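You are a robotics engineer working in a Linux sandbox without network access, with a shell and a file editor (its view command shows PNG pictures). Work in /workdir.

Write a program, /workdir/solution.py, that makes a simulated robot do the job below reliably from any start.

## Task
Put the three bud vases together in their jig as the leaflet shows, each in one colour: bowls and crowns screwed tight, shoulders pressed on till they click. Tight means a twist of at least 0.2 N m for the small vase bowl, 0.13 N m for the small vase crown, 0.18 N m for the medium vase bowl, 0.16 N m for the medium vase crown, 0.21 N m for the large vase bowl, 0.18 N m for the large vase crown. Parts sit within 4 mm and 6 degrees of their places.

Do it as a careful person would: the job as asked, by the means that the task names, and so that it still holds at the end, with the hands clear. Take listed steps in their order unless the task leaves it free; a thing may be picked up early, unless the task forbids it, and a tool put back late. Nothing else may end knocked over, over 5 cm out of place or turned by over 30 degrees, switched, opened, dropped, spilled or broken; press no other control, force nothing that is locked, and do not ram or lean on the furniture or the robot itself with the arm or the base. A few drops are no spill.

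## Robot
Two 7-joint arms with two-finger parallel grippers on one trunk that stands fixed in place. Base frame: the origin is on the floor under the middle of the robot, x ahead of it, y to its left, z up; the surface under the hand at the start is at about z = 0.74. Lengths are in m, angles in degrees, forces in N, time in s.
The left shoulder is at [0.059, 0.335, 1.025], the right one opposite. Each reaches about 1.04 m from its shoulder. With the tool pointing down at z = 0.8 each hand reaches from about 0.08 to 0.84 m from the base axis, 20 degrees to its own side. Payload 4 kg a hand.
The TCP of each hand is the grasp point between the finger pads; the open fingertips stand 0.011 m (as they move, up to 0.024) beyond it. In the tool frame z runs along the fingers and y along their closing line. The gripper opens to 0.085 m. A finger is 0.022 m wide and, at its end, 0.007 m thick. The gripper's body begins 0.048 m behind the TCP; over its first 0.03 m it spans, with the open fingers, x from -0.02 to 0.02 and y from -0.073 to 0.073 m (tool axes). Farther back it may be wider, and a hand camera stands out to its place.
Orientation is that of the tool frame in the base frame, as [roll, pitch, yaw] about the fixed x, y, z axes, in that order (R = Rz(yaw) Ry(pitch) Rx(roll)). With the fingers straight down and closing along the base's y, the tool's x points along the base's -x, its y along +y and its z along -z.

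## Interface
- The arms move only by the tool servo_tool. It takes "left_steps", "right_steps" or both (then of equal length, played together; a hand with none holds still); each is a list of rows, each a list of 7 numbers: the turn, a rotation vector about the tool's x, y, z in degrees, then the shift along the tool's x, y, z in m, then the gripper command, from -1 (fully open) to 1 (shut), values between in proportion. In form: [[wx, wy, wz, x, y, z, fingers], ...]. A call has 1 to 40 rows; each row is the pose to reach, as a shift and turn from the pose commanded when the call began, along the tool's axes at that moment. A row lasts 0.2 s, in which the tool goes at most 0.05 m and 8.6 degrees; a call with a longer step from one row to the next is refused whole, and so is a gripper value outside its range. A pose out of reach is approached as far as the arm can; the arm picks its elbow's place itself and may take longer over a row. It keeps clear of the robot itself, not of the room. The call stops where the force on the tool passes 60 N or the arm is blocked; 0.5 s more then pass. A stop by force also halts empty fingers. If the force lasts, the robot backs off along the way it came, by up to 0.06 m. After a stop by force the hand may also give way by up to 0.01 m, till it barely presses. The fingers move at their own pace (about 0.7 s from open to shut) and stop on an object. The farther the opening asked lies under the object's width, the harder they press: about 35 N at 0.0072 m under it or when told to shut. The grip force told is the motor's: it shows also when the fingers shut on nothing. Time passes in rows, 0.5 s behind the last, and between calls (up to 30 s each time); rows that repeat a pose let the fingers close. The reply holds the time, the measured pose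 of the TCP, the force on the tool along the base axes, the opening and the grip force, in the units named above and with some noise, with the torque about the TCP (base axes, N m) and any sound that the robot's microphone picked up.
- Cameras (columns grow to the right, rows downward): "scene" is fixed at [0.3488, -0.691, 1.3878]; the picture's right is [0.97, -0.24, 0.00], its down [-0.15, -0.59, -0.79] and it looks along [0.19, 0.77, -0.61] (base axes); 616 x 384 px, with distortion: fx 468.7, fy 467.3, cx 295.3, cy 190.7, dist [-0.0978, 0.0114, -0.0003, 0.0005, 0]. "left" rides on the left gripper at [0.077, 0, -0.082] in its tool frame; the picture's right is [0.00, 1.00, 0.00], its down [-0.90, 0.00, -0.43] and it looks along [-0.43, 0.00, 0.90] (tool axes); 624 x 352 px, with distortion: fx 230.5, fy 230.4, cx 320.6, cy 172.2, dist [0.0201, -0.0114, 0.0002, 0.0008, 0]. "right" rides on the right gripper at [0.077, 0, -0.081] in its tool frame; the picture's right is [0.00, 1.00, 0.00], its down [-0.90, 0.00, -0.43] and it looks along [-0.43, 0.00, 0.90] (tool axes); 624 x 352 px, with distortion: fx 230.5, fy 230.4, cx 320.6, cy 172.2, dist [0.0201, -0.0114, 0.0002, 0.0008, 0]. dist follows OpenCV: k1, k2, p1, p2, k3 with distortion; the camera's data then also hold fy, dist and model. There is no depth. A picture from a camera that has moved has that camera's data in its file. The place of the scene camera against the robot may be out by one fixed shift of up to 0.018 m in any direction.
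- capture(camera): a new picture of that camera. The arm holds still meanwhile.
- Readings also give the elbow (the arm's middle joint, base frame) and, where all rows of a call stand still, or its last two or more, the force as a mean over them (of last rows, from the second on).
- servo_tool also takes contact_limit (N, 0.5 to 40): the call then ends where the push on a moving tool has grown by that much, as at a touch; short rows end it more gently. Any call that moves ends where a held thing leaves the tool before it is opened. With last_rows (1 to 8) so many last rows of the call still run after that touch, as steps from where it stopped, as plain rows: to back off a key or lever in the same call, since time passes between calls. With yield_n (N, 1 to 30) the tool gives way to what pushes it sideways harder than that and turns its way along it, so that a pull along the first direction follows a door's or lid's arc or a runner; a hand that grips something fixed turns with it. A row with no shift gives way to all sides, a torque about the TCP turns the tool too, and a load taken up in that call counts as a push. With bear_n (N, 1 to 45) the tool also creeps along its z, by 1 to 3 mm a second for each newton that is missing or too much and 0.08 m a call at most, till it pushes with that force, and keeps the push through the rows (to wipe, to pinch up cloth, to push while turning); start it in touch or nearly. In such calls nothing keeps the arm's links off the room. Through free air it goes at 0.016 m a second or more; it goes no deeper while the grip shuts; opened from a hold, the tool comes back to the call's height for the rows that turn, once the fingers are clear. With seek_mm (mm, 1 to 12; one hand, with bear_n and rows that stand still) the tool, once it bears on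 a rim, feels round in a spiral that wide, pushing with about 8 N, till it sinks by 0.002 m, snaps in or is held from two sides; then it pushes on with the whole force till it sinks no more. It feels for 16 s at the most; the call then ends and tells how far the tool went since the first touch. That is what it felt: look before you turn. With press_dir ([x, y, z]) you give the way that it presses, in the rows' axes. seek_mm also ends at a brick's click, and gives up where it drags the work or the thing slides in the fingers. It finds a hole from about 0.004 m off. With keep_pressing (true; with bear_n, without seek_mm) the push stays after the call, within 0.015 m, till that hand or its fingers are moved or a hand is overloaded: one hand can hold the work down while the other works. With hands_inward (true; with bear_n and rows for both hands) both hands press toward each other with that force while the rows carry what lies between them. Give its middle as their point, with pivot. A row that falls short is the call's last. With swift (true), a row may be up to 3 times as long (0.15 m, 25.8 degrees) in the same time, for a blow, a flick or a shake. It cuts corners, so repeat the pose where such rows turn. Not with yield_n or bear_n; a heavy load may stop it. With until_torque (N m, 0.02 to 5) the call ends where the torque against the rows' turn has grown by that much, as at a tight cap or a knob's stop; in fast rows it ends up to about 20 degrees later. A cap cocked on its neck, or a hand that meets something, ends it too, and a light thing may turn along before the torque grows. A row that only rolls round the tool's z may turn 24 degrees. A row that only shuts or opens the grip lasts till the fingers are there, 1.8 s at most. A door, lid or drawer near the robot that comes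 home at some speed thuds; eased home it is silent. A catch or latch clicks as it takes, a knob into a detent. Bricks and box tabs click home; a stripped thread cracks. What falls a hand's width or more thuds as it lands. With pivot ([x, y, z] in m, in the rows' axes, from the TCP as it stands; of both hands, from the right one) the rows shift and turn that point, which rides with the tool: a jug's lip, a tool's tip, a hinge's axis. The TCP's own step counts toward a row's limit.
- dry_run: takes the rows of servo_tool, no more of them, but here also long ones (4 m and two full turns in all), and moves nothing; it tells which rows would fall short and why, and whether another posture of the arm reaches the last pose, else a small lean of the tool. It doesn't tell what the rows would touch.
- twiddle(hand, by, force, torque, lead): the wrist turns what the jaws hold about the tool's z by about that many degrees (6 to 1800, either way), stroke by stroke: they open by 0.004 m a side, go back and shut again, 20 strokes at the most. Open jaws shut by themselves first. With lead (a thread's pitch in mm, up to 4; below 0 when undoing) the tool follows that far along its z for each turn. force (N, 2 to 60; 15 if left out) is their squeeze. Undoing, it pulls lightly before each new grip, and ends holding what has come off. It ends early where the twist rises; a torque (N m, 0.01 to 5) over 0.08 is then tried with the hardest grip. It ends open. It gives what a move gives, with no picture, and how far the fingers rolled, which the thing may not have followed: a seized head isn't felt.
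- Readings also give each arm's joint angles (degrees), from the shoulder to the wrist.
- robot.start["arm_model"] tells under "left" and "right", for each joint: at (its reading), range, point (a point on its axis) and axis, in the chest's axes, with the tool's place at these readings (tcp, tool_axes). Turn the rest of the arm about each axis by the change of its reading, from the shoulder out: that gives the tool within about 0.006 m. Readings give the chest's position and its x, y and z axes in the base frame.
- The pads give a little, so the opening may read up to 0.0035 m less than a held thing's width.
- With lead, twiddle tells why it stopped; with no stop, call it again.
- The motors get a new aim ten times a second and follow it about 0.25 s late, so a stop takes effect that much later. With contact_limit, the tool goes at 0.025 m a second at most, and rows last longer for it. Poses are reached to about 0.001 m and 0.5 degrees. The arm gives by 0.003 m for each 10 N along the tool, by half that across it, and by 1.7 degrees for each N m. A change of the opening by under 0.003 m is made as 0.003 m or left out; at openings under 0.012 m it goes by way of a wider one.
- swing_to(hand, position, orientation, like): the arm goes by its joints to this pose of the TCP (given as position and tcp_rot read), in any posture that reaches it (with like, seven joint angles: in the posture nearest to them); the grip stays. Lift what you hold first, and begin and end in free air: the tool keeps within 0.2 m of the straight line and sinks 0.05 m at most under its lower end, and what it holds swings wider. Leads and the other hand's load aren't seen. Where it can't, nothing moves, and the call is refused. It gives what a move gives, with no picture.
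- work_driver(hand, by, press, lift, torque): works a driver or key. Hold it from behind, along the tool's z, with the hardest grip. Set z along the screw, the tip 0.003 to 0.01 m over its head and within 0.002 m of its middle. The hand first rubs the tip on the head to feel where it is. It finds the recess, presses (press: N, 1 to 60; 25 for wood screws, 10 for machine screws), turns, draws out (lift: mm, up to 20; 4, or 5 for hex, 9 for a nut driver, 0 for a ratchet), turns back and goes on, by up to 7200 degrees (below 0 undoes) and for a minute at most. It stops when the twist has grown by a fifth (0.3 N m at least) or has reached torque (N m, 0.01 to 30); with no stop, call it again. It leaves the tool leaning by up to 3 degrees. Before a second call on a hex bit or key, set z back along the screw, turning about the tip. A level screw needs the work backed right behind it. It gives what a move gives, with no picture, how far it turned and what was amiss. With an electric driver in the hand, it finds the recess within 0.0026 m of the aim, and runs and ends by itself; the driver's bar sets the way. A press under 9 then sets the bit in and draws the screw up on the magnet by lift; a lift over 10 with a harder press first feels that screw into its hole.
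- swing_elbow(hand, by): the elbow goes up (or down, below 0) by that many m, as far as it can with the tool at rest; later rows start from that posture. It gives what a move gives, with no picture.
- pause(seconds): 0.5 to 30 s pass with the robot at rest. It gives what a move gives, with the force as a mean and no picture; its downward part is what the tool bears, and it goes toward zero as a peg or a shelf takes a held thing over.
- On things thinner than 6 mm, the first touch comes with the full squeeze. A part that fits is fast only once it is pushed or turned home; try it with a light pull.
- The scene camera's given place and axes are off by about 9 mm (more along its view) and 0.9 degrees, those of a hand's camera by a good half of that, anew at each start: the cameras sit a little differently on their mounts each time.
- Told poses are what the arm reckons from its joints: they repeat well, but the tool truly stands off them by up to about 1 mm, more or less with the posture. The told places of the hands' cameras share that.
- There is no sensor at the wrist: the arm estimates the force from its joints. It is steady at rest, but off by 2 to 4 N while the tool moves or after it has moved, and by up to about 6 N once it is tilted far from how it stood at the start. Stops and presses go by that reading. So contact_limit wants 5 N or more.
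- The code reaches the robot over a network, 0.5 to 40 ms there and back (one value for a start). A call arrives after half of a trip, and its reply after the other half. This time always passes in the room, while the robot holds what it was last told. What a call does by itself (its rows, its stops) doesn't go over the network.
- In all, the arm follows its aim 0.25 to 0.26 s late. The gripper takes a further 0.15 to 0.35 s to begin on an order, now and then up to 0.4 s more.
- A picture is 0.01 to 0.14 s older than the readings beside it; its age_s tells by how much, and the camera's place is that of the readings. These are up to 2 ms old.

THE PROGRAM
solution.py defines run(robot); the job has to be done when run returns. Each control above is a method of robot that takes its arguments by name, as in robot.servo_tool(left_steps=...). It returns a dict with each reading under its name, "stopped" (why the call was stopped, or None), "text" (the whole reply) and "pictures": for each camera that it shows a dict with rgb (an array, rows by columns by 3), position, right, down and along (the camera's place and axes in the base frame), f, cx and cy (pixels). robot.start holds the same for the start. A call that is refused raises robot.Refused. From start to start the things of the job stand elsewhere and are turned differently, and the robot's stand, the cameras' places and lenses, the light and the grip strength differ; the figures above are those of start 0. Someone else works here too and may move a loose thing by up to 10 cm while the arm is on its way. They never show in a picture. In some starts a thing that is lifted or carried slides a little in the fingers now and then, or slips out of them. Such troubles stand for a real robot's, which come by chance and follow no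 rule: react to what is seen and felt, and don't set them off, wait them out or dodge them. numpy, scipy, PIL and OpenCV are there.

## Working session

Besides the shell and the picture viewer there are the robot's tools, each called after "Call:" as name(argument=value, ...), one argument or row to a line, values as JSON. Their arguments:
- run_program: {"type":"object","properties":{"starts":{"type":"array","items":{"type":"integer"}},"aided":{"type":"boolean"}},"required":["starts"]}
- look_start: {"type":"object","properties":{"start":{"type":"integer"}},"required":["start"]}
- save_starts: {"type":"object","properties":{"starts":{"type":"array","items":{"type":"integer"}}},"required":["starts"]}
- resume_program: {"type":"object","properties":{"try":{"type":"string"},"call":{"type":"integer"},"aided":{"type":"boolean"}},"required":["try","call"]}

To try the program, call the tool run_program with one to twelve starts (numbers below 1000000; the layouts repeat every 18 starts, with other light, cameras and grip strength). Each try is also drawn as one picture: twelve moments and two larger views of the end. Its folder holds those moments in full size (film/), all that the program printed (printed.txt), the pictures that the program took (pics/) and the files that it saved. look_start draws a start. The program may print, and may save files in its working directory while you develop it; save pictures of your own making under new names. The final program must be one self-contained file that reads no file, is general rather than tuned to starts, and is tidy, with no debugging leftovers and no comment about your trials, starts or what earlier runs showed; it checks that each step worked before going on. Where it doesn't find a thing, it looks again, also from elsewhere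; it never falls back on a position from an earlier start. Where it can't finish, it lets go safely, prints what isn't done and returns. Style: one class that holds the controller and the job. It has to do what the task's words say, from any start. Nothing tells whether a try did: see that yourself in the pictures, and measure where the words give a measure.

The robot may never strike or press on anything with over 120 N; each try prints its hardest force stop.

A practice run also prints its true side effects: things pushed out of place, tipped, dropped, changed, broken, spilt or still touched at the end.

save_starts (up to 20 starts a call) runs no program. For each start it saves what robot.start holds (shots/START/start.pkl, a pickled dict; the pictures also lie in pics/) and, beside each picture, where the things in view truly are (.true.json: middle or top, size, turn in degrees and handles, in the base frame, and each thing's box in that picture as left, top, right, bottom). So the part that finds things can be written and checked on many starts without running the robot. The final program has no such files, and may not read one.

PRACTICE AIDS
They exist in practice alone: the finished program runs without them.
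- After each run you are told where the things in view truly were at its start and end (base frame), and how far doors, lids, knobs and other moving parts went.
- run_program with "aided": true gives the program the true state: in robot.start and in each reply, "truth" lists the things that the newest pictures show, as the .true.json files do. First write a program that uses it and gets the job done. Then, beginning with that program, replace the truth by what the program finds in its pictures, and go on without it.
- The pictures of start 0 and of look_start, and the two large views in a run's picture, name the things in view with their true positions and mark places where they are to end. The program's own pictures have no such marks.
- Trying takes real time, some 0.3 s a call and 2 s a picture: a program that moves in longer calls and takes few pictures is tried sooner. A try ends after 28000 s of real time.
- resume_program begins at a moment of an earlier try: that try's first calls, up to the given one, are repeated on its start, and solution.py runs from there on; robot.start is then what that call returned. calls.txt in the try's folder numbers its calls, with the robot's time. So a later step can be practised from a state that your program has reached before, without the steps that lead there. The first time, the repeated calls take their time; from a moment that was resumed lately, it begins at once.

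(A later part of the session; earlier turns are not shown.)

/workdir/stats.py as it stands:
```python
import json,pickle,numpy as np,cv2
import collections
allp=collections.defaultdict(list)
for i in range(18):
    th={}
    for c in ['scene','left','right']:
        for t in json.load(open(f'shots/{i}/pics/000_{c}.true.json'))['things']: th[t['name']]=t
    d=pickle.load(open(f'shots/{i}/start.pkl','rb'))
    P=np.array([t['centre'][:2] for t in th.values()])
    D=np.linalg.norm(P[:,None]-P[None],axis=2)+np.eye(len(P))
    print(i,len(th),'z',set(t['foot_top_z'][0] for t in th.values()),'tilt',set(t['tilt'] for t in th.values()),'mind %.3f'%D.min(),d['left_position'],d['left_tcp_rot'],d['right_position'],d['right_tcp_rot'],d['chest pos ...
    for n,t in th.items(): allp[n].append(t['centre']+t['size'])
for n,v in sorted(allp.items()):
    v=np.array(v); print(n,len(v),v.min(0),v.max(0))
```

View /workdir/v/left0.png

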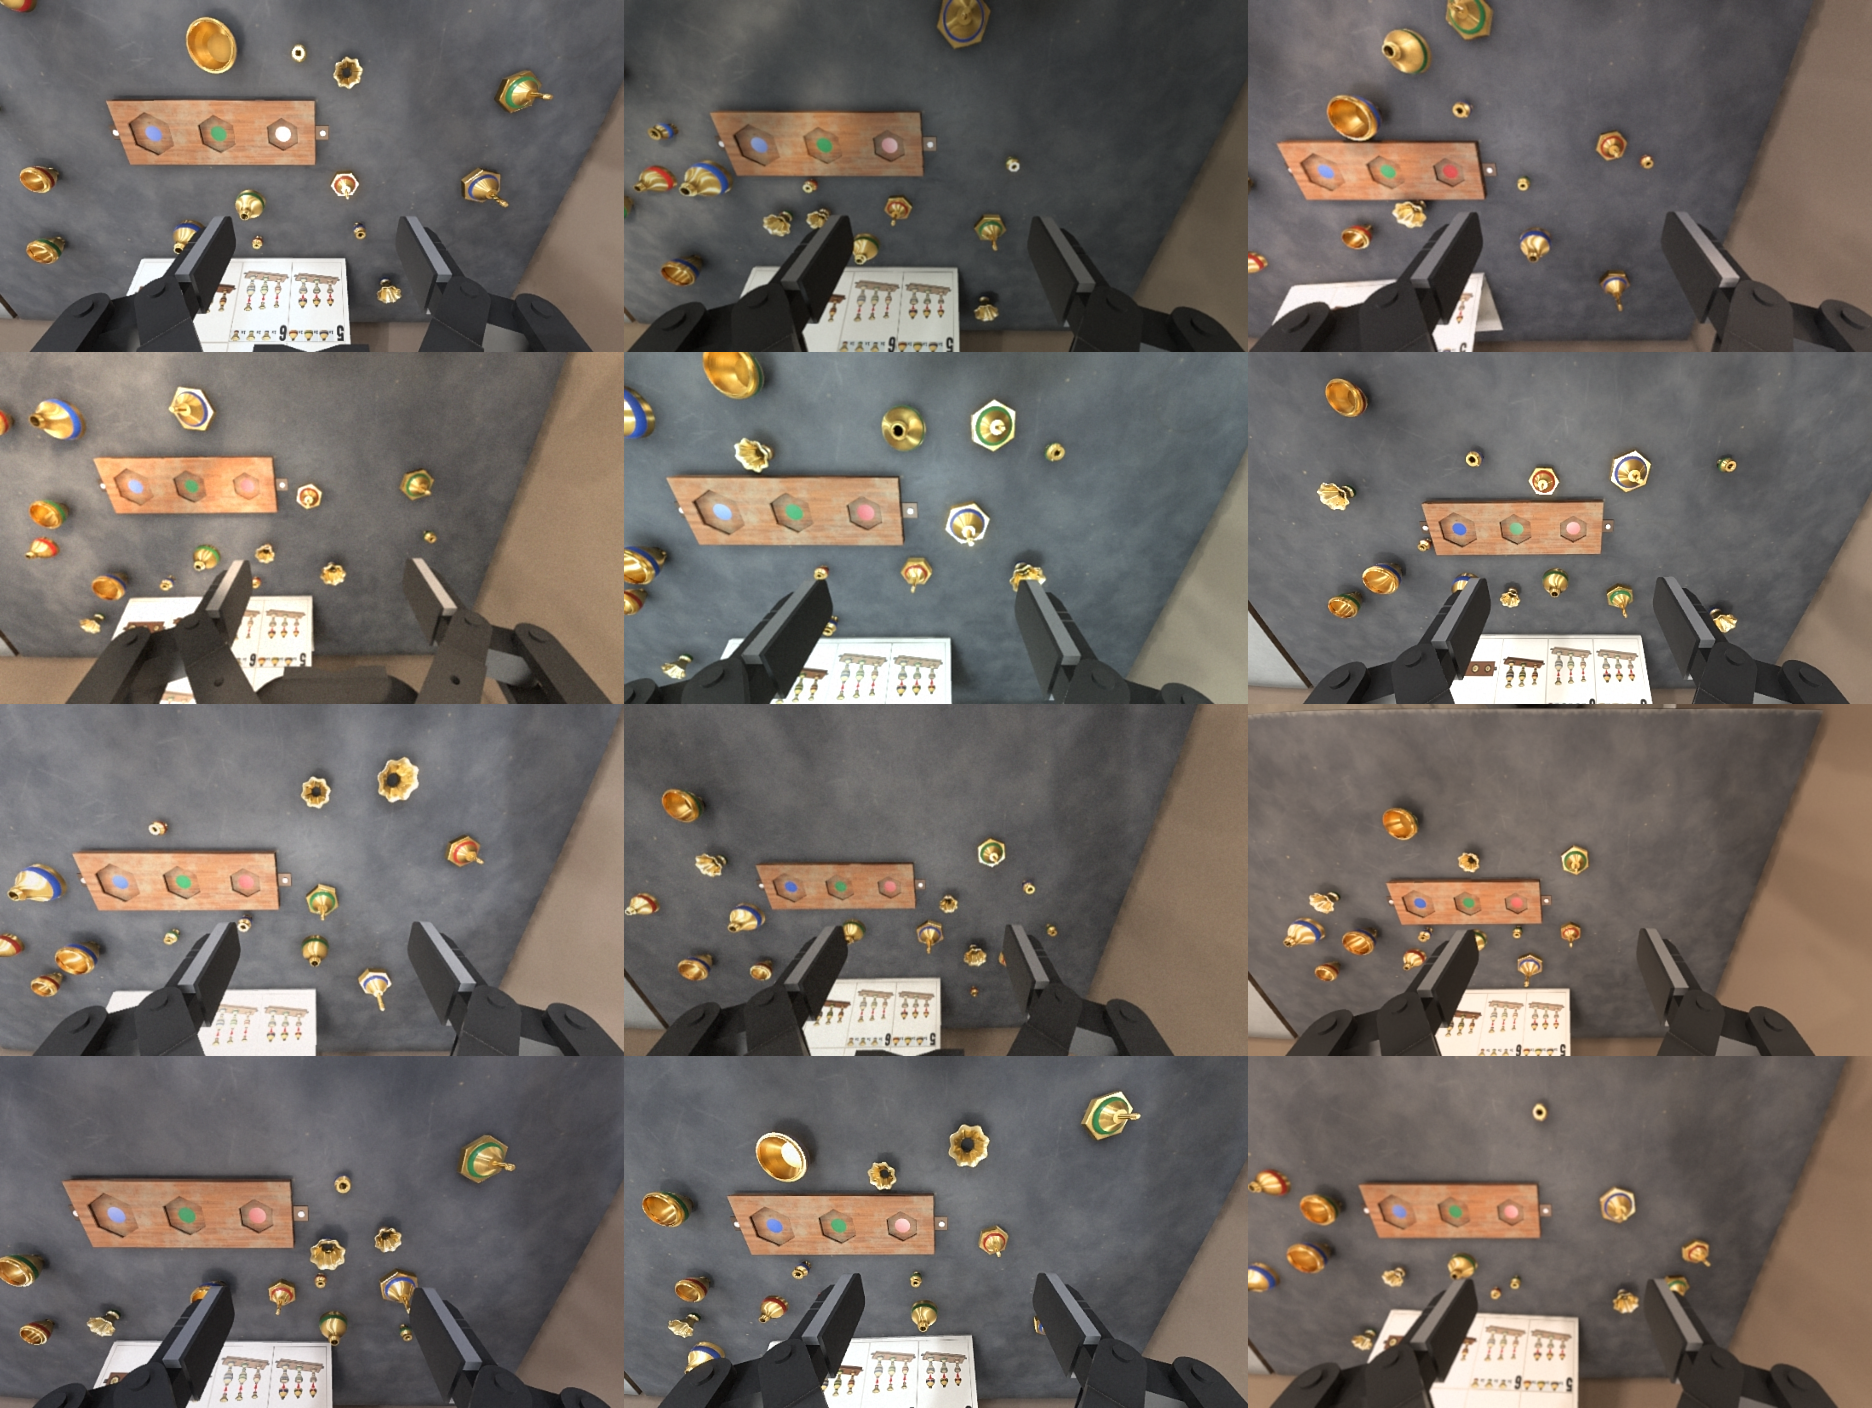

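```bash
cd /workdir && sed -i "s/d\['left'\]\['f'\],d\['right'\]\['f'\]/d['pictures']['left']['f'],d['pictures']['right']['f']/" stats.py && python3 stats.py; python3 -c "
import pickle,numpy as np
np.set_printoptions(precision=4,suppress=True)
from scipy.spatial.transform import Rotation as R
for i in range(18):
    d=pickle.load(open(f'/workdir/shots/{i}/start.pkl','rb'))
    s=''
    for h in ['left','right']:
        p=d['pictures'][h]; Rm=R.from_euler('xyz',d[h+'_tcp_rot'],degrees=True).as_matrix()
        s+=f\"{Rm.T@(p['position']-d[h+'_position'])} {Rm.T@p['along']} {p['cx']} {p['cy']} {p['dist'][:2]} \"
    print(i,s, d['chest axes'][0])
"
```

```text
0 15 z {0.74} tilt {0} mind 0.070 [0.4899, 0.2355, 1.0153] [-180.0, 0.0, 180.0] [0.4972, -0.2209, 1.0354] [180.0, 0.1, 179.9] [-0.0, -0.0001, 1.0248] f 230.5 230.5
1 15 z {0.74} tilt {0} mind 0.061 [0.5177, 0.1641, 1.0084] [180.0, -0.1, 179.9] [0.4498, -0.3052, 1.075] [-180.0, 0.0, -180.0] [-0.0001, 0.0001, 1.0249] f 230.5 230.5
2 16 z {0.74} tilt {0} mind 0.065 [0.4707, 0.2722, 1.017] [180.0, 0.0, -180.0] [0.517, -0.1689, 0.9864] [180.0, 0.1, 179.9] [0.0001, 0.0002, 1.0248] f 230.5 230.5
3 15 z {0.74} tilt {0} mind 0.089 [0.4745, 0.2648, 1.0633] [-180.0, 0.0, 180.0] [0.4317, -0.1575, 1.0709] [180.0, 0.0, -180.0] [0.0001, 0.0002, 1.0247] f 230.5 230.5
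4 15 z {0.74} tilt {0} mind 0.083 [0.513, 0.1813, 0.9798] [180.0, 0.1, 180.0] [0.5099, -0.1886, 1.0169] [179.9, 0.1, 179.9] [-0.0, 0.0, 1.0245] f 230.5 230.5
5 15 z {0.74} tilt {0} mind 0.089 [0.5149, 0.174, 1.0315] [-179.9, 0.0, 180.0] [0.496, -0.2209, 1.0326] [-180.0, -0.1, 180.0] [-0.0001, 0.0, 1.0248] f 230.5 230.5
6 15 z {0.74} tilt {0} mind 0.097 [0.523, 0.1493, 1.0049] [-179.9, 0.0, 180.0] [0.5242, -0.3443, 0.9865] [179.9, 0.0, 179.9] [-0.0, -0.0, 1.0248] f 230.5 230.5
7 15 z {0.74} tilt {0} mind 0.091 [0.4246, 0.1777, 1.0818] [-179.9, 0.0, -180.0] [0.5074, -0.1938, 1.0194] [180.0, 0.0, -180.0] [0.0002, -0.0002, 1.0248] f 230.5 230.5
8 15 z {0.74} tilt {0} mind 0.087 [0.4403, 0.1298, 1.0799] [-180.0, 0.0, 179.9] [0.5491, -0.4079, 0.9831] [-180.0, 0.0, -180.0] [0.0, 0.0, 1.0248] f 230.5 230.5
9 15 z {0.74} tilt {0} mind 0.065 [0.5155, 0.1718, 0.9802] [180.0, 0.0, 180.0] [0.5096, -0.1883, 0.9986] [-180.0, 0.0, -180.0] [0.0, 0.0002, 1.0247] f 230.5 230.5
10 15 z {0.74} tilt {0} mind 0.067 [0.5345, 0.0978, 1.0005] [-180.0, 0.1, 179.9] [0.5348, -0.3279, 1.0008] [180.0, 0.1, 180.0] [0.0001, -0.0, 1.0247] f 230.5 230.5
11 15 z {0.74} tilt {0} mind 0.055 [0.4923, 0.2293, 1.0584] [180.0, 0.0, 179.9] [0.4223, -0.1825, 1.0795] [-180.0, 0.0, 179.9] [0.0001, -0.0001, 1.0249] f 230.5 230.5
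12 16 z {0.74} tilt {0} mind 0.070 [0.5534, 0.3269, 0.9789] [180.0, 0.0, -180.0] [0.5057, -0.1997, 1.0393] [179.9, 0.1, 179.9] [-0.0, 0.0001, 1.0249] f 230.5 230.5
13 15 z {0.74} tilt {0} mind 0.049 [0.4584, 0.0335, 0.996] [-180.0, 0.0, 180.0] [0.4711, -0.411, 1.088] [180.0, 0.0, -180.0] [0.0001, -0.0, 1.0247] f 230.5 230.5
14 15 z {0.74} tilt {0} mind 0.066 [0.5228, 0.1495, 0.9984] [-180.0, 0.0, -180.0] [0.4741, -0.2663, 1.0473] [-180.0, 0.1, 179.9] [0.0, 0.0, 1.0249] f 230.5 230.5
15 15 z {0.74} tilt {0} mind 0.063 [0.4386, 0.1374, 1.0607] [-180.0, 0.0, 180.0] [0.4895, -0.236, 1.0612] [-180.0, 0.1, 180.0] [-0.0, -0.0002, 1.0249] f 230.5 230.5
16 15 z {0.74} tilt {0} mind 0.064 [0.43, 0.1629, 1.0859] [-180.0, 0.0, -180.0] [0.4216, -0.184, 1.0779] [179.9, 0.1, 179.9] [0.0001, -0.0002, 1.0248] f 230.5 230.5
17 16 z {0.74} tilt {0} mind 0.055 [0.5407, 0.0513, 1.0737] [-180.0, 0.0, -180.0] [0.4741, -0.4101, 1.0167] [179.9, 0.0, 180.0] [-0.0001, 0.0001, 1.0249] f 230.5 230.5
large vase bowl 18 [ 0.394 -0.471  0.761  0.06   0.06   0.043] [0.893 0.105 0.761 0.06  0.06  0.043]
large vase crown 18 [0.46  0.009 0.757 0.05  0.05  0.034] [0.927 0.483 0.757 0.05  0.05  0.034]
large vase foot 18 [0.389 0.045 0.774 0.057 0.066 0.068] [0.84  0.516 0.774 0.057 0.066 0.068]
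large vase shoulder 18 [ 0.402 -0.498  0.764  0.06   0.06   0.048] [0.918 0.283 0.764 0.06  0.06  0.048]
large vase stem 18 [ 0.403 -0.255  0.753  0.023  0.023  0.026] [0.78  0.362 0.753 0.023 0.023 0.026]
leaflet 3 [ 0.88  -0.105  0.873  0.42   0.193  0.265] [0.915 0.157 0.873 0.42  0.193 0.265]
medium vase bowl 18 [ 0.375 -0.42   0.759  0.052  0.052  0.038] [ 0.769 -0.026  0.759  0.052  0.052  0.038]
medium vase crown 18 [ 0.379 -0.398  0.755  0.043  0.043  0.03 ] [ 0.886 -0.043  0.755  0.043  0.043  0.03 ]
medium vase foot 18 [0.348 0.124 0.771 0.05  0.058 0.061] [0.769 0.522 0.771 0.05  0.058 0.061]
medium vase shoulder 18 [ 0.39  -0.358  0.762  0.053  0.053  0.044] [0.801 0.258 0.762 0.053 0.053 0.044]
medium vase stem 18 [ 0.401 -0.117  0.751  0.021  0.021  0.023] [0.792 0.479 0.751 0.021 0.021 0.023]
small vase bowl 18 [ 0.33  -0.426  0.757  0.044  0.044  0.034] [ 0.828 -0.104  0.757  0.044  0.044  0.034]
small vase crown 18 [ 0.424 -0.206  0.754  0.037  0.037  0.027] [0.782 0.3   0.754 0.037 0.037 0.027]
small vase foot 18 [0.365 0.082 0.768 0.043 0.049 0.055] [0.762 0.48  0.768 0.043 0.049 0.055]
small vase shoulder 18 [ 0.328 -0.45   0.759  0.045  0.045  0.039] [ 0.972 -0.097  0.759  0.045  0.045  0.039]
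small vase stem 18 [ 0.401 -0.139  0.75   0.02   0.02   0.019] [0.876 0.398 0.75  0.02  0.02  0.019]
0 [ 0.0775  0.0001 -0.0813] [-0.4291 -0.0008  0.9032] 320.6 172.2 [ 0.0201 -0.0114] [ 0.0772  0.0002 -0.082 ] [-0.4287  0.0007  0.9034] 320.6 172.2 [ 0.0201 -0.0114]  [1.0, -0.0002, 0.0]
1 [ 0.0773 -0.0003 -0.0814] [-0.4293 -0.0008  0.9032] 320.6 172.2 [ 0.0201 -0.0114] [ 0.077  -0.     -0.0818] [-0.4298 -0.0008  0.9029] 320.6 172.2 [ 0.0201 -0.0114]  [1.0, -0.0002, 0.0]
2 [ 0.0769 -0.0007 -0.0812] [-0.4303  0.0008  0.9026] 320.6 172.2 [ 0.0201 -0.0114] [ 0.0769 -0.0003 -0.0822] [-0.4294  0.0007  0.9031] 320.6 172.2 [ 0.0201 -0.0114]  [1.0, -0.0002, 0.0]
3 [ 0.0756  0.0001 -0.0771] [-0.4299  0.0017  0.903 ] 320.6 172.2 [ 0.0201 -0.0114] [ 0.0772  0.0001 -0.0823] [-0.43    0.0018  0.9028] 320.6 172.2 [ 0.0201 -0.0114]  [1.0, 0.0, 0.0]
4 [ 0.0772 -0.0003 -0.0813] [-0.4307 -0.0006  0.9025] 320.6 172.2 [ 0.0201 -0.0114] [ 0.0769 -0.0002 -0.082 ] [-0.4293 -0.      0.9032] 320.6 172.2 [ 0.0201 -0.0114]  [1.0, 0.0, 0.0]
5 [ 0.0776 -0.0001 -0.0813] [-0.4286 -0.0009  0.9035] 320.6 172.2 [ 0.0201 -0.0114] [ 0.077  -0.0001 -0.0816] [-0.4297 -0.0009  0.9031] 320.6 172.2 [ 0.0201 -0.0114]  [1.0, -0.0002, 0.0]
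6 [ 0.0772  0.0004 -0.0811] [-0.4298 -0.0002  0.9029] 320.6 172.2 [ 0.0201 -0.0114] [ 0.0768  0.0004 -0.0811] [-0.4305 -0.0011  0.9026] 320.6 172.2 [ 0.0201 -0.0114]  [1.0, -0.0002, 0.0]
7 [ 0.0778  0.0001 -0.0809] [-0.4316 -0.0001  0.9021] 320.6 172.2 [ 0.0201 -0.0114] [ 0.0769  0.0001 -0.0823] [-0.431   0.0002  0.9023] 320.6 172.2 [ 0.0201 -0.0114]  [1.0, 0.0, 0.0]
8 [ 0.0768 -0.0007 -0.0812] [-0.4308 -0.0006  0.9024] 320.6 172.2 [ 0.0201 -0.0114] [ 0.0771 -0.0001 -0.082 ] [-0.4308 -0.0009  0.9024] 320.6 172.2 [ 0.0201 -0.0114]  [1.0, -0.0002, 0.0]
9 [ 0.0776 -0.0001 -0.0814] [-0.4297 -0.0009  0.903 ] 320.6 172.2 [ 0.0201 -0.0114] [ 0.0769  0.0001 -0.0818] [-0.43   -0.0005  0.9029] 320.6 172.2 [ 0.0201 -0.0114]  [1.0, 0.0, 0.0]
10 [ 0.0763  0.0001 -0.0815] [-0.4289 -0.0004  0.9033] 320.6 172.2 [ 0.0201 -0.0114] [ 0.0767  0.0003 -0.082 ] [-0.4291 -0.0004  0.9033] 320.6 172.2 [ 0.0201 -0.0114]  [1.0, -0.0002, 0.0]
11 [ 0.0768  0.0005 -0.0811] [-0.4324 -0.0007  0.9017] 320.6 172.2 [ 0.0201 -0.0114] [ 0.0772  0.0001 -0.0816] [-0.4322 -0.0017  0.9017] 320.6 172.2 [ 0.0201 -0.0114]  [1.0, -0.0002, 0.0]
12 [ 0.0773  0.0004 -0.0813] [-0.4287  0.0015  0.9034] 320.6 172.2 [ 0.0201 -0.0114] [ 0.077   0.0002 -0.0822] [-0.4279  0.001   0.9039] 320.6 172.2 [ 0.0201 -0.0114]  [1.0, -0.0002, 0.0]
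13 [ 0.0766  0.0008 -0.0813] [-0.4282  0.0013  0.9037] 320.6 172.2 [ 0.0201 -0.0114] [ 0.077   0.0003 -0.0821] [-0.4296  0.0007  0.903 ] 320.6 172.2 [ 0.0201 -0.0114]  [1.0, -0.0002, 0.0]
14 [ 0.077   0.0005 -0.0797] [-0.4302  0.0007  0.9028] 320.6 172.2 [ 0.0201 -0.0114] [ 0.0769  0.0003 -0.0823] [-0.4299  0.0006  0.903 ] 320.6 172.2 [ 0.0201 -0.0114]  [1.0, -0.0002, 0.0]
15 [ 0.0772 -0.0005 -0.0814] [-0.4298 -0.0012  0.9029] 320.6 172.2 [ 0.0201 -0.0114] [ 0.0772 -0.0001 -0.0821] [-0.4293 -0.0006  0.9032] 320.6 172.2 [ 0.0201 -0.0114]  [1.0, -0.0002, 0.0]
16 [ 0.0775  0.0001 -0.0817] [-0.4292  0.0002  0.9032] 320.6 172.2 [ 0.0201 -0.0114] [ 0.0773 -0.0001 -0.0822] [-0.4291 -0.0005  0.9032] 320.6 172.2 [ 0.0201 -0.0114]  [1.0, -0.0002, 0.0]
17 [ 0.0772  0.0002 -0.0815] [-0.4317  0.0006  0.902 ] 320.6 172.2 [ 0.0201 -0.0114] [ 0.0772  0.0001 -0.0819] [-0.4314  0.0004  0.9022] 320.6 172.2 [ 0.0201 -0.0114]  [1.0, -0.0002, 0.0]
```

```bash
cd /workdir && cat > solution.py <<'E'
import numpy as np, pickle, os, time
from scipy.spatial.transform import Rotation as R
def down(yaw, pitch=0):
    return R.from_euler('z',yaw,degrees=True)*R.from_euler('y',pitch,degrees=True)*R.from_euler('xyz',[180,0,180],degrees=True)
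class X:
    def __init__(s,robot):
        s.r=robot; s.last=robot.start; s.g={'left':-1,'right':-1}; s.shots=[]
    def pose(s,h): return np.array(s.last[h+'_position']),R.from_euler('xyz',s.last[h+'_tcp_rot'],degrees=True)
    def go(s,h,p,q,step=0.04,**kw):
        p0,q0=s.pose(h); d=q0.inv().apply(np.array(p)-p0); w=(q0.inv()*q).as_rotvec(degrees=True)
        n=int(max(np.ceil(np.linalg.norm(d)/step),np.ceil(np.linalg.norm(w)/8),1))
        rows=[list(map(float,np.r_[w*k/n,d*k/n,s.g[h]])) for k in range(1,n+1)]
        t=time.time(); s.last=s.r.servo_tool(**{h+'_steps':rows},**kw)
        p1,q1=s.pose(h)
        print('go',h,n,np.round(p,3),'err',np.round((p1-p)*1000,1),np.round((q.inv()*q1).as_rotvec(degrees=True),2),s.last['stopped'],list(s.last['pictures']),s.last['time_s'],s.last[h+'_joint angles'],round(time.time()-t,2))
    def snap(s,h,tag):
        t=time.time(); s.last=s.r.capture(camera=h); d=dict(s.last); d['tag']=tag; d['hand']=h; s.shots.append(d)
        print('snap',len(s.shots),tag,round(time.time()-t,2),s.last['time_s'])
def run(robot):
    print(os.getcwd(), os.path.exists('/workdir/stats.py'), [a for a in dir(robot) if not a.startswith('__')])
    x=X(robot)
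    x.go('right',[0.45,-0.35,1.05],down(0))
    print(x.last['text'])
    x.snap('right','a'); print(x.last['text']); print(x.last.keys())
    for y in (0.25,0.1,0.0):
        x.go('left',[0.72,y,0.98],down(0,-20)); x.snap('left','leaf')
    x.go('left',[0.54,0.12,0.98],down(0))
    for y in (0.20,0.12,0.04):
        x.go('left',[0.57,y,0.82],down(0)); x.snap('left','jig')
    x.go('left',[0.57,0.04,0.9],down(0))
    for n,c in (('sfoot',[0.601,0.28]),('lfoot',[0.605,0.516]),('scrown',[0.424,0.275]),('mstem',[0.401,0.209]),('lbowl',[0.394,0.105]),('mshoulder',[0.644,0.111])):
        x.go('left',[c[0],c[1],0.88],down(0))
        x.go('left',[c[0]+0.03,c[1],0.83],down(0)); x.snap('left',n)
        x.go('left',[c[0],c[1],0.88],down(0))
    pickle.dump(x.shots,open('shots.pkl','wb'))
E
```

```text
(no output)
```

Call:
run_program(
  starts=[0],
  aided=true,
)

```text
start 0: the program crashed; ended at 1 s after 2 calls; force stops 0; side effects: none; picture: runs/002_start0/film.png
truly, at the start (base frame, m): small vase foot middle [0.601, 0.28, 0.768], turned -175.0 degrees; small vase stem middle [0.731, 0.115, 0.75], turned -30.0 degrees; medium vase foot middle [0.451, 0.522, 0.771], turned 143.0 degrees; medium vase stem middle [0.401, 0.209, 0.751], turned -35.0 degrees; large vase foot middle [0.605, 0.516, 0.774], turned 167.0 degrees; large vase stem middle [0.699, 0.312, 0.753], turned -122.0 degrees; small vase bowl middle [0.584, -0.223, 0.757], turned -63.0 degrees; small vase shoulder middle [0.328, -0.147, 0.759], turned 110.0 degrees; small vase crown middle [0.424, 0.275, 0.754], turned -124.0 degrees; medium vase bowl middle [0.736, -0.286, 0.759], turned -36.0 degrees; medium vase shoulder middle [0.644, 0.111, 0.762], turned -32.0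 degrees; medium vase crown middle [0.47, -0.264, 0.755], turned 97.0 degrees; large vase bowl middle [0.394, 0.105, 0.761], turned -100.0 degrees; large vase shoulder middle [0.714, -0.013, 0.764], turned 160.0 degrees; large vase crown middle [0.85, 0.382, 0.757], turned -146.0 degrees
truly, at the end (base frame, m): small vase foot middle [0.601, 0.28, 0.768], turned -175.0 degrees; small vase stem middle [0.731, 0.115, 0.75], turned -30.0 degrees; medium vase foot middle [0.451, 0.522, 0.771], turned 143.0 degrees; medium vase stem middle [0.401, 0.209, 0.751], turned -35.0 degrees; large vase foot middle [0.605, 0.516, 0.774], turned 167.0 degrees; large vase stem middle [0.699, 0.312, 0.753], turned -122.0 degrees; small vase bowl middle [0.584, -0.223, 0.757], turned -63.0 degrees; small vase shoulder middle [0.328, -0.147, 0.759], turned 110.0 degrees; small vase crown middle [0.424, 0.275, 0.754], turned -124.0 degrees; medium vase bowl middle [0.736, -0.286, 0.759], turned -36.0 degrees; medium vase shoulder middle [0.644, 0.111, 0.762], turned -32.0 degrees; medium vase crown middle [0.47, -0.264, 0.755], turned 97.0 degrees; large vase bowl middle [0.394, 0.105, 0.761], turned -100.0 degrees; large vase shoulder middle [0.714, -0.013, 0.764], turned 160.0 degrees; large vase crown middle [0.85, 0.382, 0.757], turned -146.0 degrees
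/workdir/runs/002_start0 True ['Refused', '_answer', '_n', 'start']
go right 4 [ 0.45 -0.35  1.05] err [-0.9  0.   0.2] [-0.2 -0.2 -0. ] None [] 1.4 [-50.9, 24.9, -69.8, 91.2, 23.5, 80.3, 158.8] 1.32
time_s: 1.4
left_position: [0.4899, 0.2356, 1.0153]
left_tcp_rot: [-180.0, 0.0, 180.0]
left_force: [-0.2, -1.4, 1.0]
left_torque: [0.26, -0.01, 0.02]
left_gripper_width: 0.0853
left_grasp_force: 0.0
left_joint angles: [-8.8, 22.5, -30.5, 87.5, 11.7, 73.1, 156.8]
left_elbow: [0.216, 0.3599, 1.415]
right_position: [0.4491, -0.35, 1.0502]
right_tcp_rot: [179.8, 0.2, 180.0]
right_force: [1.1, -0.5, -1.3]
right_torque: [0.09, 0.26, -0.06]
right_gripper_width: 0.0853
right_grasp_force: 0.1
right_joint angles: [-50.9, 24.9, -69.8, 91.2, 23.5, 80.3, 158.8]
right_elbow: [0.1608, -0.469, 1.4089]
right joints allow a turn about the tool's z of: [360.0, -50.0]
chest position: [-0.0, -0.0001, 1.0248]
chest axes: [[1.0, 0.0, 0.0], [0.0, 1.0, 0.0], [0.0, 0.0, 1.0]]
Traceback (most recent call last):
  File "solution.py", line 24, in run
    x.snap('right','a'); print(x.last['text']); print(x.last.keys())
    ~~~~~~^^^^^^^^^^^^^
  File "solution.py", line 18, in snap
    print('snap',len(s.shots),tag,round(time.time()-t,2),s.last['time_s'])
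                                                         ~~~~~~^^^^^^^^^^
KeyError: 'time_s'
```

```bash
cd /workdir && python3 - <<'E'
s=open('solution.py').read()
s=s.replace("""t=time.time(); s.last=s.r.capture(camera=h); d=dict(s.last); d['tag']=tag; d['hand']=h; s.shots.append(d)
        print('snap',len(s.shots),tag,round(time.time()-t,2),s.last['time_s'])""","""t=time.time(); c=s.r.capture(camera=h); d=dict(s.last); d.update(c); d['tag']=tag; d['hand']=h; s.shots.append(d)
        print('snap',len(s.shots),tag,round(time.time()-t,2),list(c),c['text'][:300] if tag=='a' else '',{k:v for k,v in c['pictures'][h].items() if k!='rgb'} if tag=='a' else '')""")
s=s.replace("""    print(x.last['text'])
""","").replace("; print(x.last['text']); print(x.last.keys())","")
open('solution.py','w').write(s)
E
```

```text
(no output)
```

Call:
run_program(
  starts=[0],
  aided=true,
)

```text
start 0: the program ran to its end; ended at 36 s after 40 calls; force stops 0; side effects: none; picture: runs/003_start0/film.png
truly, at the start (base frame, m): small vase foot middle [0.601, 0.28, 0.768], turned -175.0 degrees; small vase stem middle [0.731, 0.115, 0.75], turned -30.0 degrees; medium vase foot middle [0.451, 0.522, 0.771], turned 143.0 degrees; medium vase stem middle [0.401, 0.209, 0.751], turned -35.0 degrees; large vase foot middle [0.605, 0.516, 0.774], turned 167.0 degrees; large vase stem middle [0.699, 0.312, 0.753], turned -122.0 degrees; small vase bowl middle [0.584, -0.223, 0.757], turned -63.0 degrees; small vase shoulder middle [0.328, -0.147, 0.759], turned 110.0 degrees; small vase crown middle [0.424, 0.275, 0.754], turned -124.0 degrees; medium vase bowl middle [0.736, -0.286, 0.759], turned -36.0 degrees; medium vase shoulder middle [0.644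, 0.111, 0.762], turned -32.0 degrees; medium vase crown middle [0.47, -0.264, 0.755], turned 97.0 degrees; large vase bowl middle [0.394, 0.105, 0.761], turned -100.0 degrees; large vase shoulder middle [0.714, -0.013, 0.764], turned 160.0 degrees; large vase crown middle [0.85, 0.382, 0.757], turned -146.0 degrees
truly, at the end (base frame, m): small vase foot middle [0.601, 0.28, 0.768], turned -175.0 degrees; small vase stem middle [0.731, 0.115, 0.75], turned -30.0 degrees; medium vase foot middle [0.451, 0.522, 0.771], turned 143.0 degrees; large vase stem middle [0.699, 0.312, 0.753], turned -122.0 degrees; small vase bowl middle [0.584, -0.223, 0.757], turned -63.0 degrees; small vase shoulder middle [0.328, -0.147, 0.759], turned 110.0 degrees; medium vase bowl middle [0.736, -0.286, 0.759], turned -36.0 degrees; medium vase shoulder middle [0.644, 0.111, 0.762], turned -32.0 degrees; medium vase crown middle [0.47, -0.264, 0.755], turned 97.0 degrees; large vase bowl middle [0.394, 0.105, 0.761], turned -100.0 degrees; large vase shoulder middle [0.714, -0.013, 0.764], turned 160.0 degrees; large vase crown middle [0.85, 0.382, 0.757], turned -146.0 degrees; leaflet middle [0.876, 0.08, 0.873], turned -90.0 degrees
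.75 ['stopped', 'text', 'taken', 'truth', 'pictures']  
go left 2 [0.601 0.28  0.88 ] err [-1.2 -0.1  0.6] [-0.2 -0.3 -0. ] None [] 18.3 [-9.0, 42.7, -25.9, 79.7, 19.9, 61.8, 159.7] 0.73
go left 6 [0.605 0.516 0.88 ] err [ 1.1  0.4 -0.7] [0.1 0.4 0.1] None [] 20.1 [-40.5, 53.4, -47.4, 69.7, 38.1, 72.9, 174.2] 1.77
go left 2 [0.635 0.516 0.83 ] err [ 0.7  0.  -0.2] [0. 0. 0.] None [] 21.0 [-37.2, 59.2, -44.9, 65.9, 40.3, 69.8, 173.8] 0.96
snap 9 lfoot 0.88 ['stopped', 'text', 'taken', 'truth', 'pictures']  
go left 2 [0.605 0.516 0.88 ] err [-1.4 -0.4 -0.4] [-0.  -0.2 -0. ] None [] 22.0 [-41.0, 52.5, -47.2, 71.3, 37.8, 71.4, 173.9] 0.64
go left 8 [0.424 0.275 0.88 ] err [0.1 0.4 0.6] [-0.2 -0.3 -0.1] None [] 24.1 [-28.7, 31.0, -52.3, 114.2, 32.4, 50.3, 138.7] 1.63
go left 2 [0.454 0.275 0.83 ] err [ 0.4 -0.8 -0.2] [0.3 0.5 0.1] None [] 25.1 [-23.6, 39.2, -46.4, 111.5, 38.5, 46.4, 135.7] 0.78
snap 10 scrown 0.9 ['stopped', 'text', 'taken', 'truth', 'pictures']  
go left 2 [0.424 0.275 0.88 ] err [-0.2  0.5  0.4] [-0.3 -0.2 -0. ] None [] 26.0 [-28.8, 31.0, -52.5, 114.3, 32.6, 50.3, 138.5] 1.02
go left 2 [0.401 0.209 0.88 ] err [-0.1  0.3  0.1] [-0.  0. -0.] None [] 27.0 [-18.3, 30.4, -52.3, 115.2, 31.6, 49.7, 128.4] 1.04
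go left 2 [0.431 0.209 0.83 ] err [ 0.4 -1.  -0.2] [ 0.3  0.3 -0. ] None [] 27.9 [-13.7, 38.2, -46.0, 113.2, 38.3, 45.1, 125.3] 1.03
snap 11 mstem 1.22 ['stopped', 'text', 'taken', 'truth', 'pictures']  
go left 2 [0.401 0.209 0.88 ] err [-0.4  0.8 -0.5] [-0.3 -0.1 -0.1] None [] 28.9 [-18.0, 30.3, -52.2, 115.3, 32.0, 49.7, 127.8] 0.85
go left 3 [0.394 0.105 0.88 ] err [-0.5 -0.8  0.7] [-0.  -0.1 -0.1] None [] 30.3 [0.1, 34.1, -49.7, 107.9, 32.5, 53.1, 114.5] 0.9
go left 2 [0.424 0.105 0.83 ] err [-0.3 -0.8 -0.6] [-0.   0.2  0.4] None [] 31.2 [2.4, 41.4, -44.8, 106.2, 38.1, 48.8, 113.9] 0.75
snap 12 lbowl 0.87 ['stopped', 'text', 'taken', 'truth', 'pictures']  
go left 2 [0.394 0.105 0.88 ] err [0.  1.3 0.9] [-0.  -0.1 -0.2] None [] 32.2 [-0.3, 34.0, -49.9, 108.0, 32.5, 53.1, 114.7] 1.0
go left 7 [0.644 0.111 0.88 ] err [ 0.   0.  -0.7] [ 0.   0.3 -0.1] None [] 34.1 [3.8, 57.8, -43.8, 56.4, 36.6, 77.8, 139.9] 1.54
go left 2 [0.674 0.111 0.83 ] err [ 0.5 -1.1  0.7] [ 0.1 -0.1 -0.1] None [] 35.1 [5.4, 64.0, -41.9, 50.9, 38.3, 75.8, 142.2] 1.48
snap 13 mshoulder 0.86 ['stopped', 'text', 'taken', 'truth', 'pictures']  
go left 2 [0.644 0.111 0.88 ] err [ 0.   0.7 -0.5] [ 0.  -0.3  0.2] None [] 36.2 [3.7, 57.2, -43.4, 57.5, 36.5, 76.7, 140.0] 0.99
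```

```bash
cd /workdir && ls runs/003_start0 runs/003_start0/pics | head -70; head -12 runs/003_start0/printed.txt; python3 -c "
import pickle,cv2,numpy as np
S=pickle.load(open('runs/003_start0/shots.pkl','rb'))
print(S[0]['taken'], type(S[0]['truth']))
ims=[s['pictures'][s['hand']]['rgb'][...,::-1] for s in S]
cv2.imwrite('v/a.png',np.vstack([cv2.resize(ims[i][::-1,::-1],None,fx=2.2,fy=2.2,interpolation=cv2.INTER_CUBIC) for i in (1,3)]))
cv2.imwrite('v/b.png',np.vstack([np.hstack(ims[4+r*3:7+r*3]) for r in range(3)]))
"
```

```text
runs/003_start0:
calls.txt
film
film.png
pics
printed.txt
shots.pkl
solution.py

runs/003_start0/pics:
000_left.json
000_left.png
000_right.json
000_right.png
000_scene.json
000_scene.png
002_right.json
002_right.png
004_left.json
004_left.png
007_left.json
007_left.png
009_left.json
009_left.png
013_left.json
013_left.png
015_left.json
015_left.png
017_left.json
017_left.png
022_left.json
022_left.png
026_left.json
026_left.png
031_left.json
031_left.png
036_left.json
036_left.png
040_left.json
040_left.png
045_left.json
045_left.png
/workdir/runs/003_start0 True ['Refused', '_answer', '_n', 'start']
go right 4 [ 0.45 -0.35  1.05] err [-0.9  0.   0.2] [-0.2 -0.2 -0. ] None [] 1.4 [-50.9, 24.9, -69.8, 91.2, 23.5, 80.3, 158.8] 1.06
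snap 1 a 1.08 ['stopped', 'text', 'taken', 'truth', 'pictures'] taken {'position': array([ 0.3718, -0.35  ,  1.1319]), 'right': array([0.0013, 1.    , 0.0029]), 'down': array([ 0.9019, -0.0024,  0.4321]), 'along': array([ 0.4321,  0.0021, -0.9019]), 'f': 230.5, 'cx': 320.6, 'cy': 172.2, 'fy': 230.4, 'dist': array([ 0.0201, -0.0114,  0.0002,  0.0008,  0.    ]), 'model': 'radial', 'age_s': 0.048}
go left 6 [0.72 0.25 0.98] err [-0.5 -0.2  0.6] [ 0.1 -0.  -0. ] None [] 3.9 [-4.8, 40.3, -25.5, 67.5, 24.4, 57.0, 157.4] 1.56
snap 2 leaf 0.83 ['stopped', 'text', 'taken', 'truth', 'pictures']  
go left 4 [0.72 0.1  0.98] err [-0.1 -0.3 -0.6] [0.03 0.1  0.09] None [] 5.4 [12.8, 45.9, -22.8, 56.1, 27.8, 64.1, 144.7] 1.08
snap 3 leaf 1.07 ['stopped', 'text', 'taken', 'truth', 'pictures']  
go left 3 [0.72 0.   0.98] err [0.9 0.8 0.5] [ 0.   0.1 -0. ] None [] 6.6 [24.3, 53.6, -21.0, 39.6, 29.3, 73.1, 140.5] 1.1
snap 4 leaf 0.85 ['stopped', 'text', 'taken', 'truth', 'pictures']  
go left 6 [0.54 0.12 0.98] err [-0.1 -0.8 -0.6] [ 0.  -0.4 -0. ] None [] 9.1 [8.2, 34.8, -27.5, 74.7, 16.1, 74.0, 144.1] 1.41
go left 5 [0.57 0.2  0.82] err [-0.8  0.3 -0.7] [-0.1  0.1  0. ] None [] 10.7 [0.0, 45.9, -24.5, 86.8, 22.2, 52.3, 148.3] 1.01
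snap 5 jig 1.22 ['stopped', 'text', 'taken', 'truth', 'pictures']  
 <class 'list'>
```

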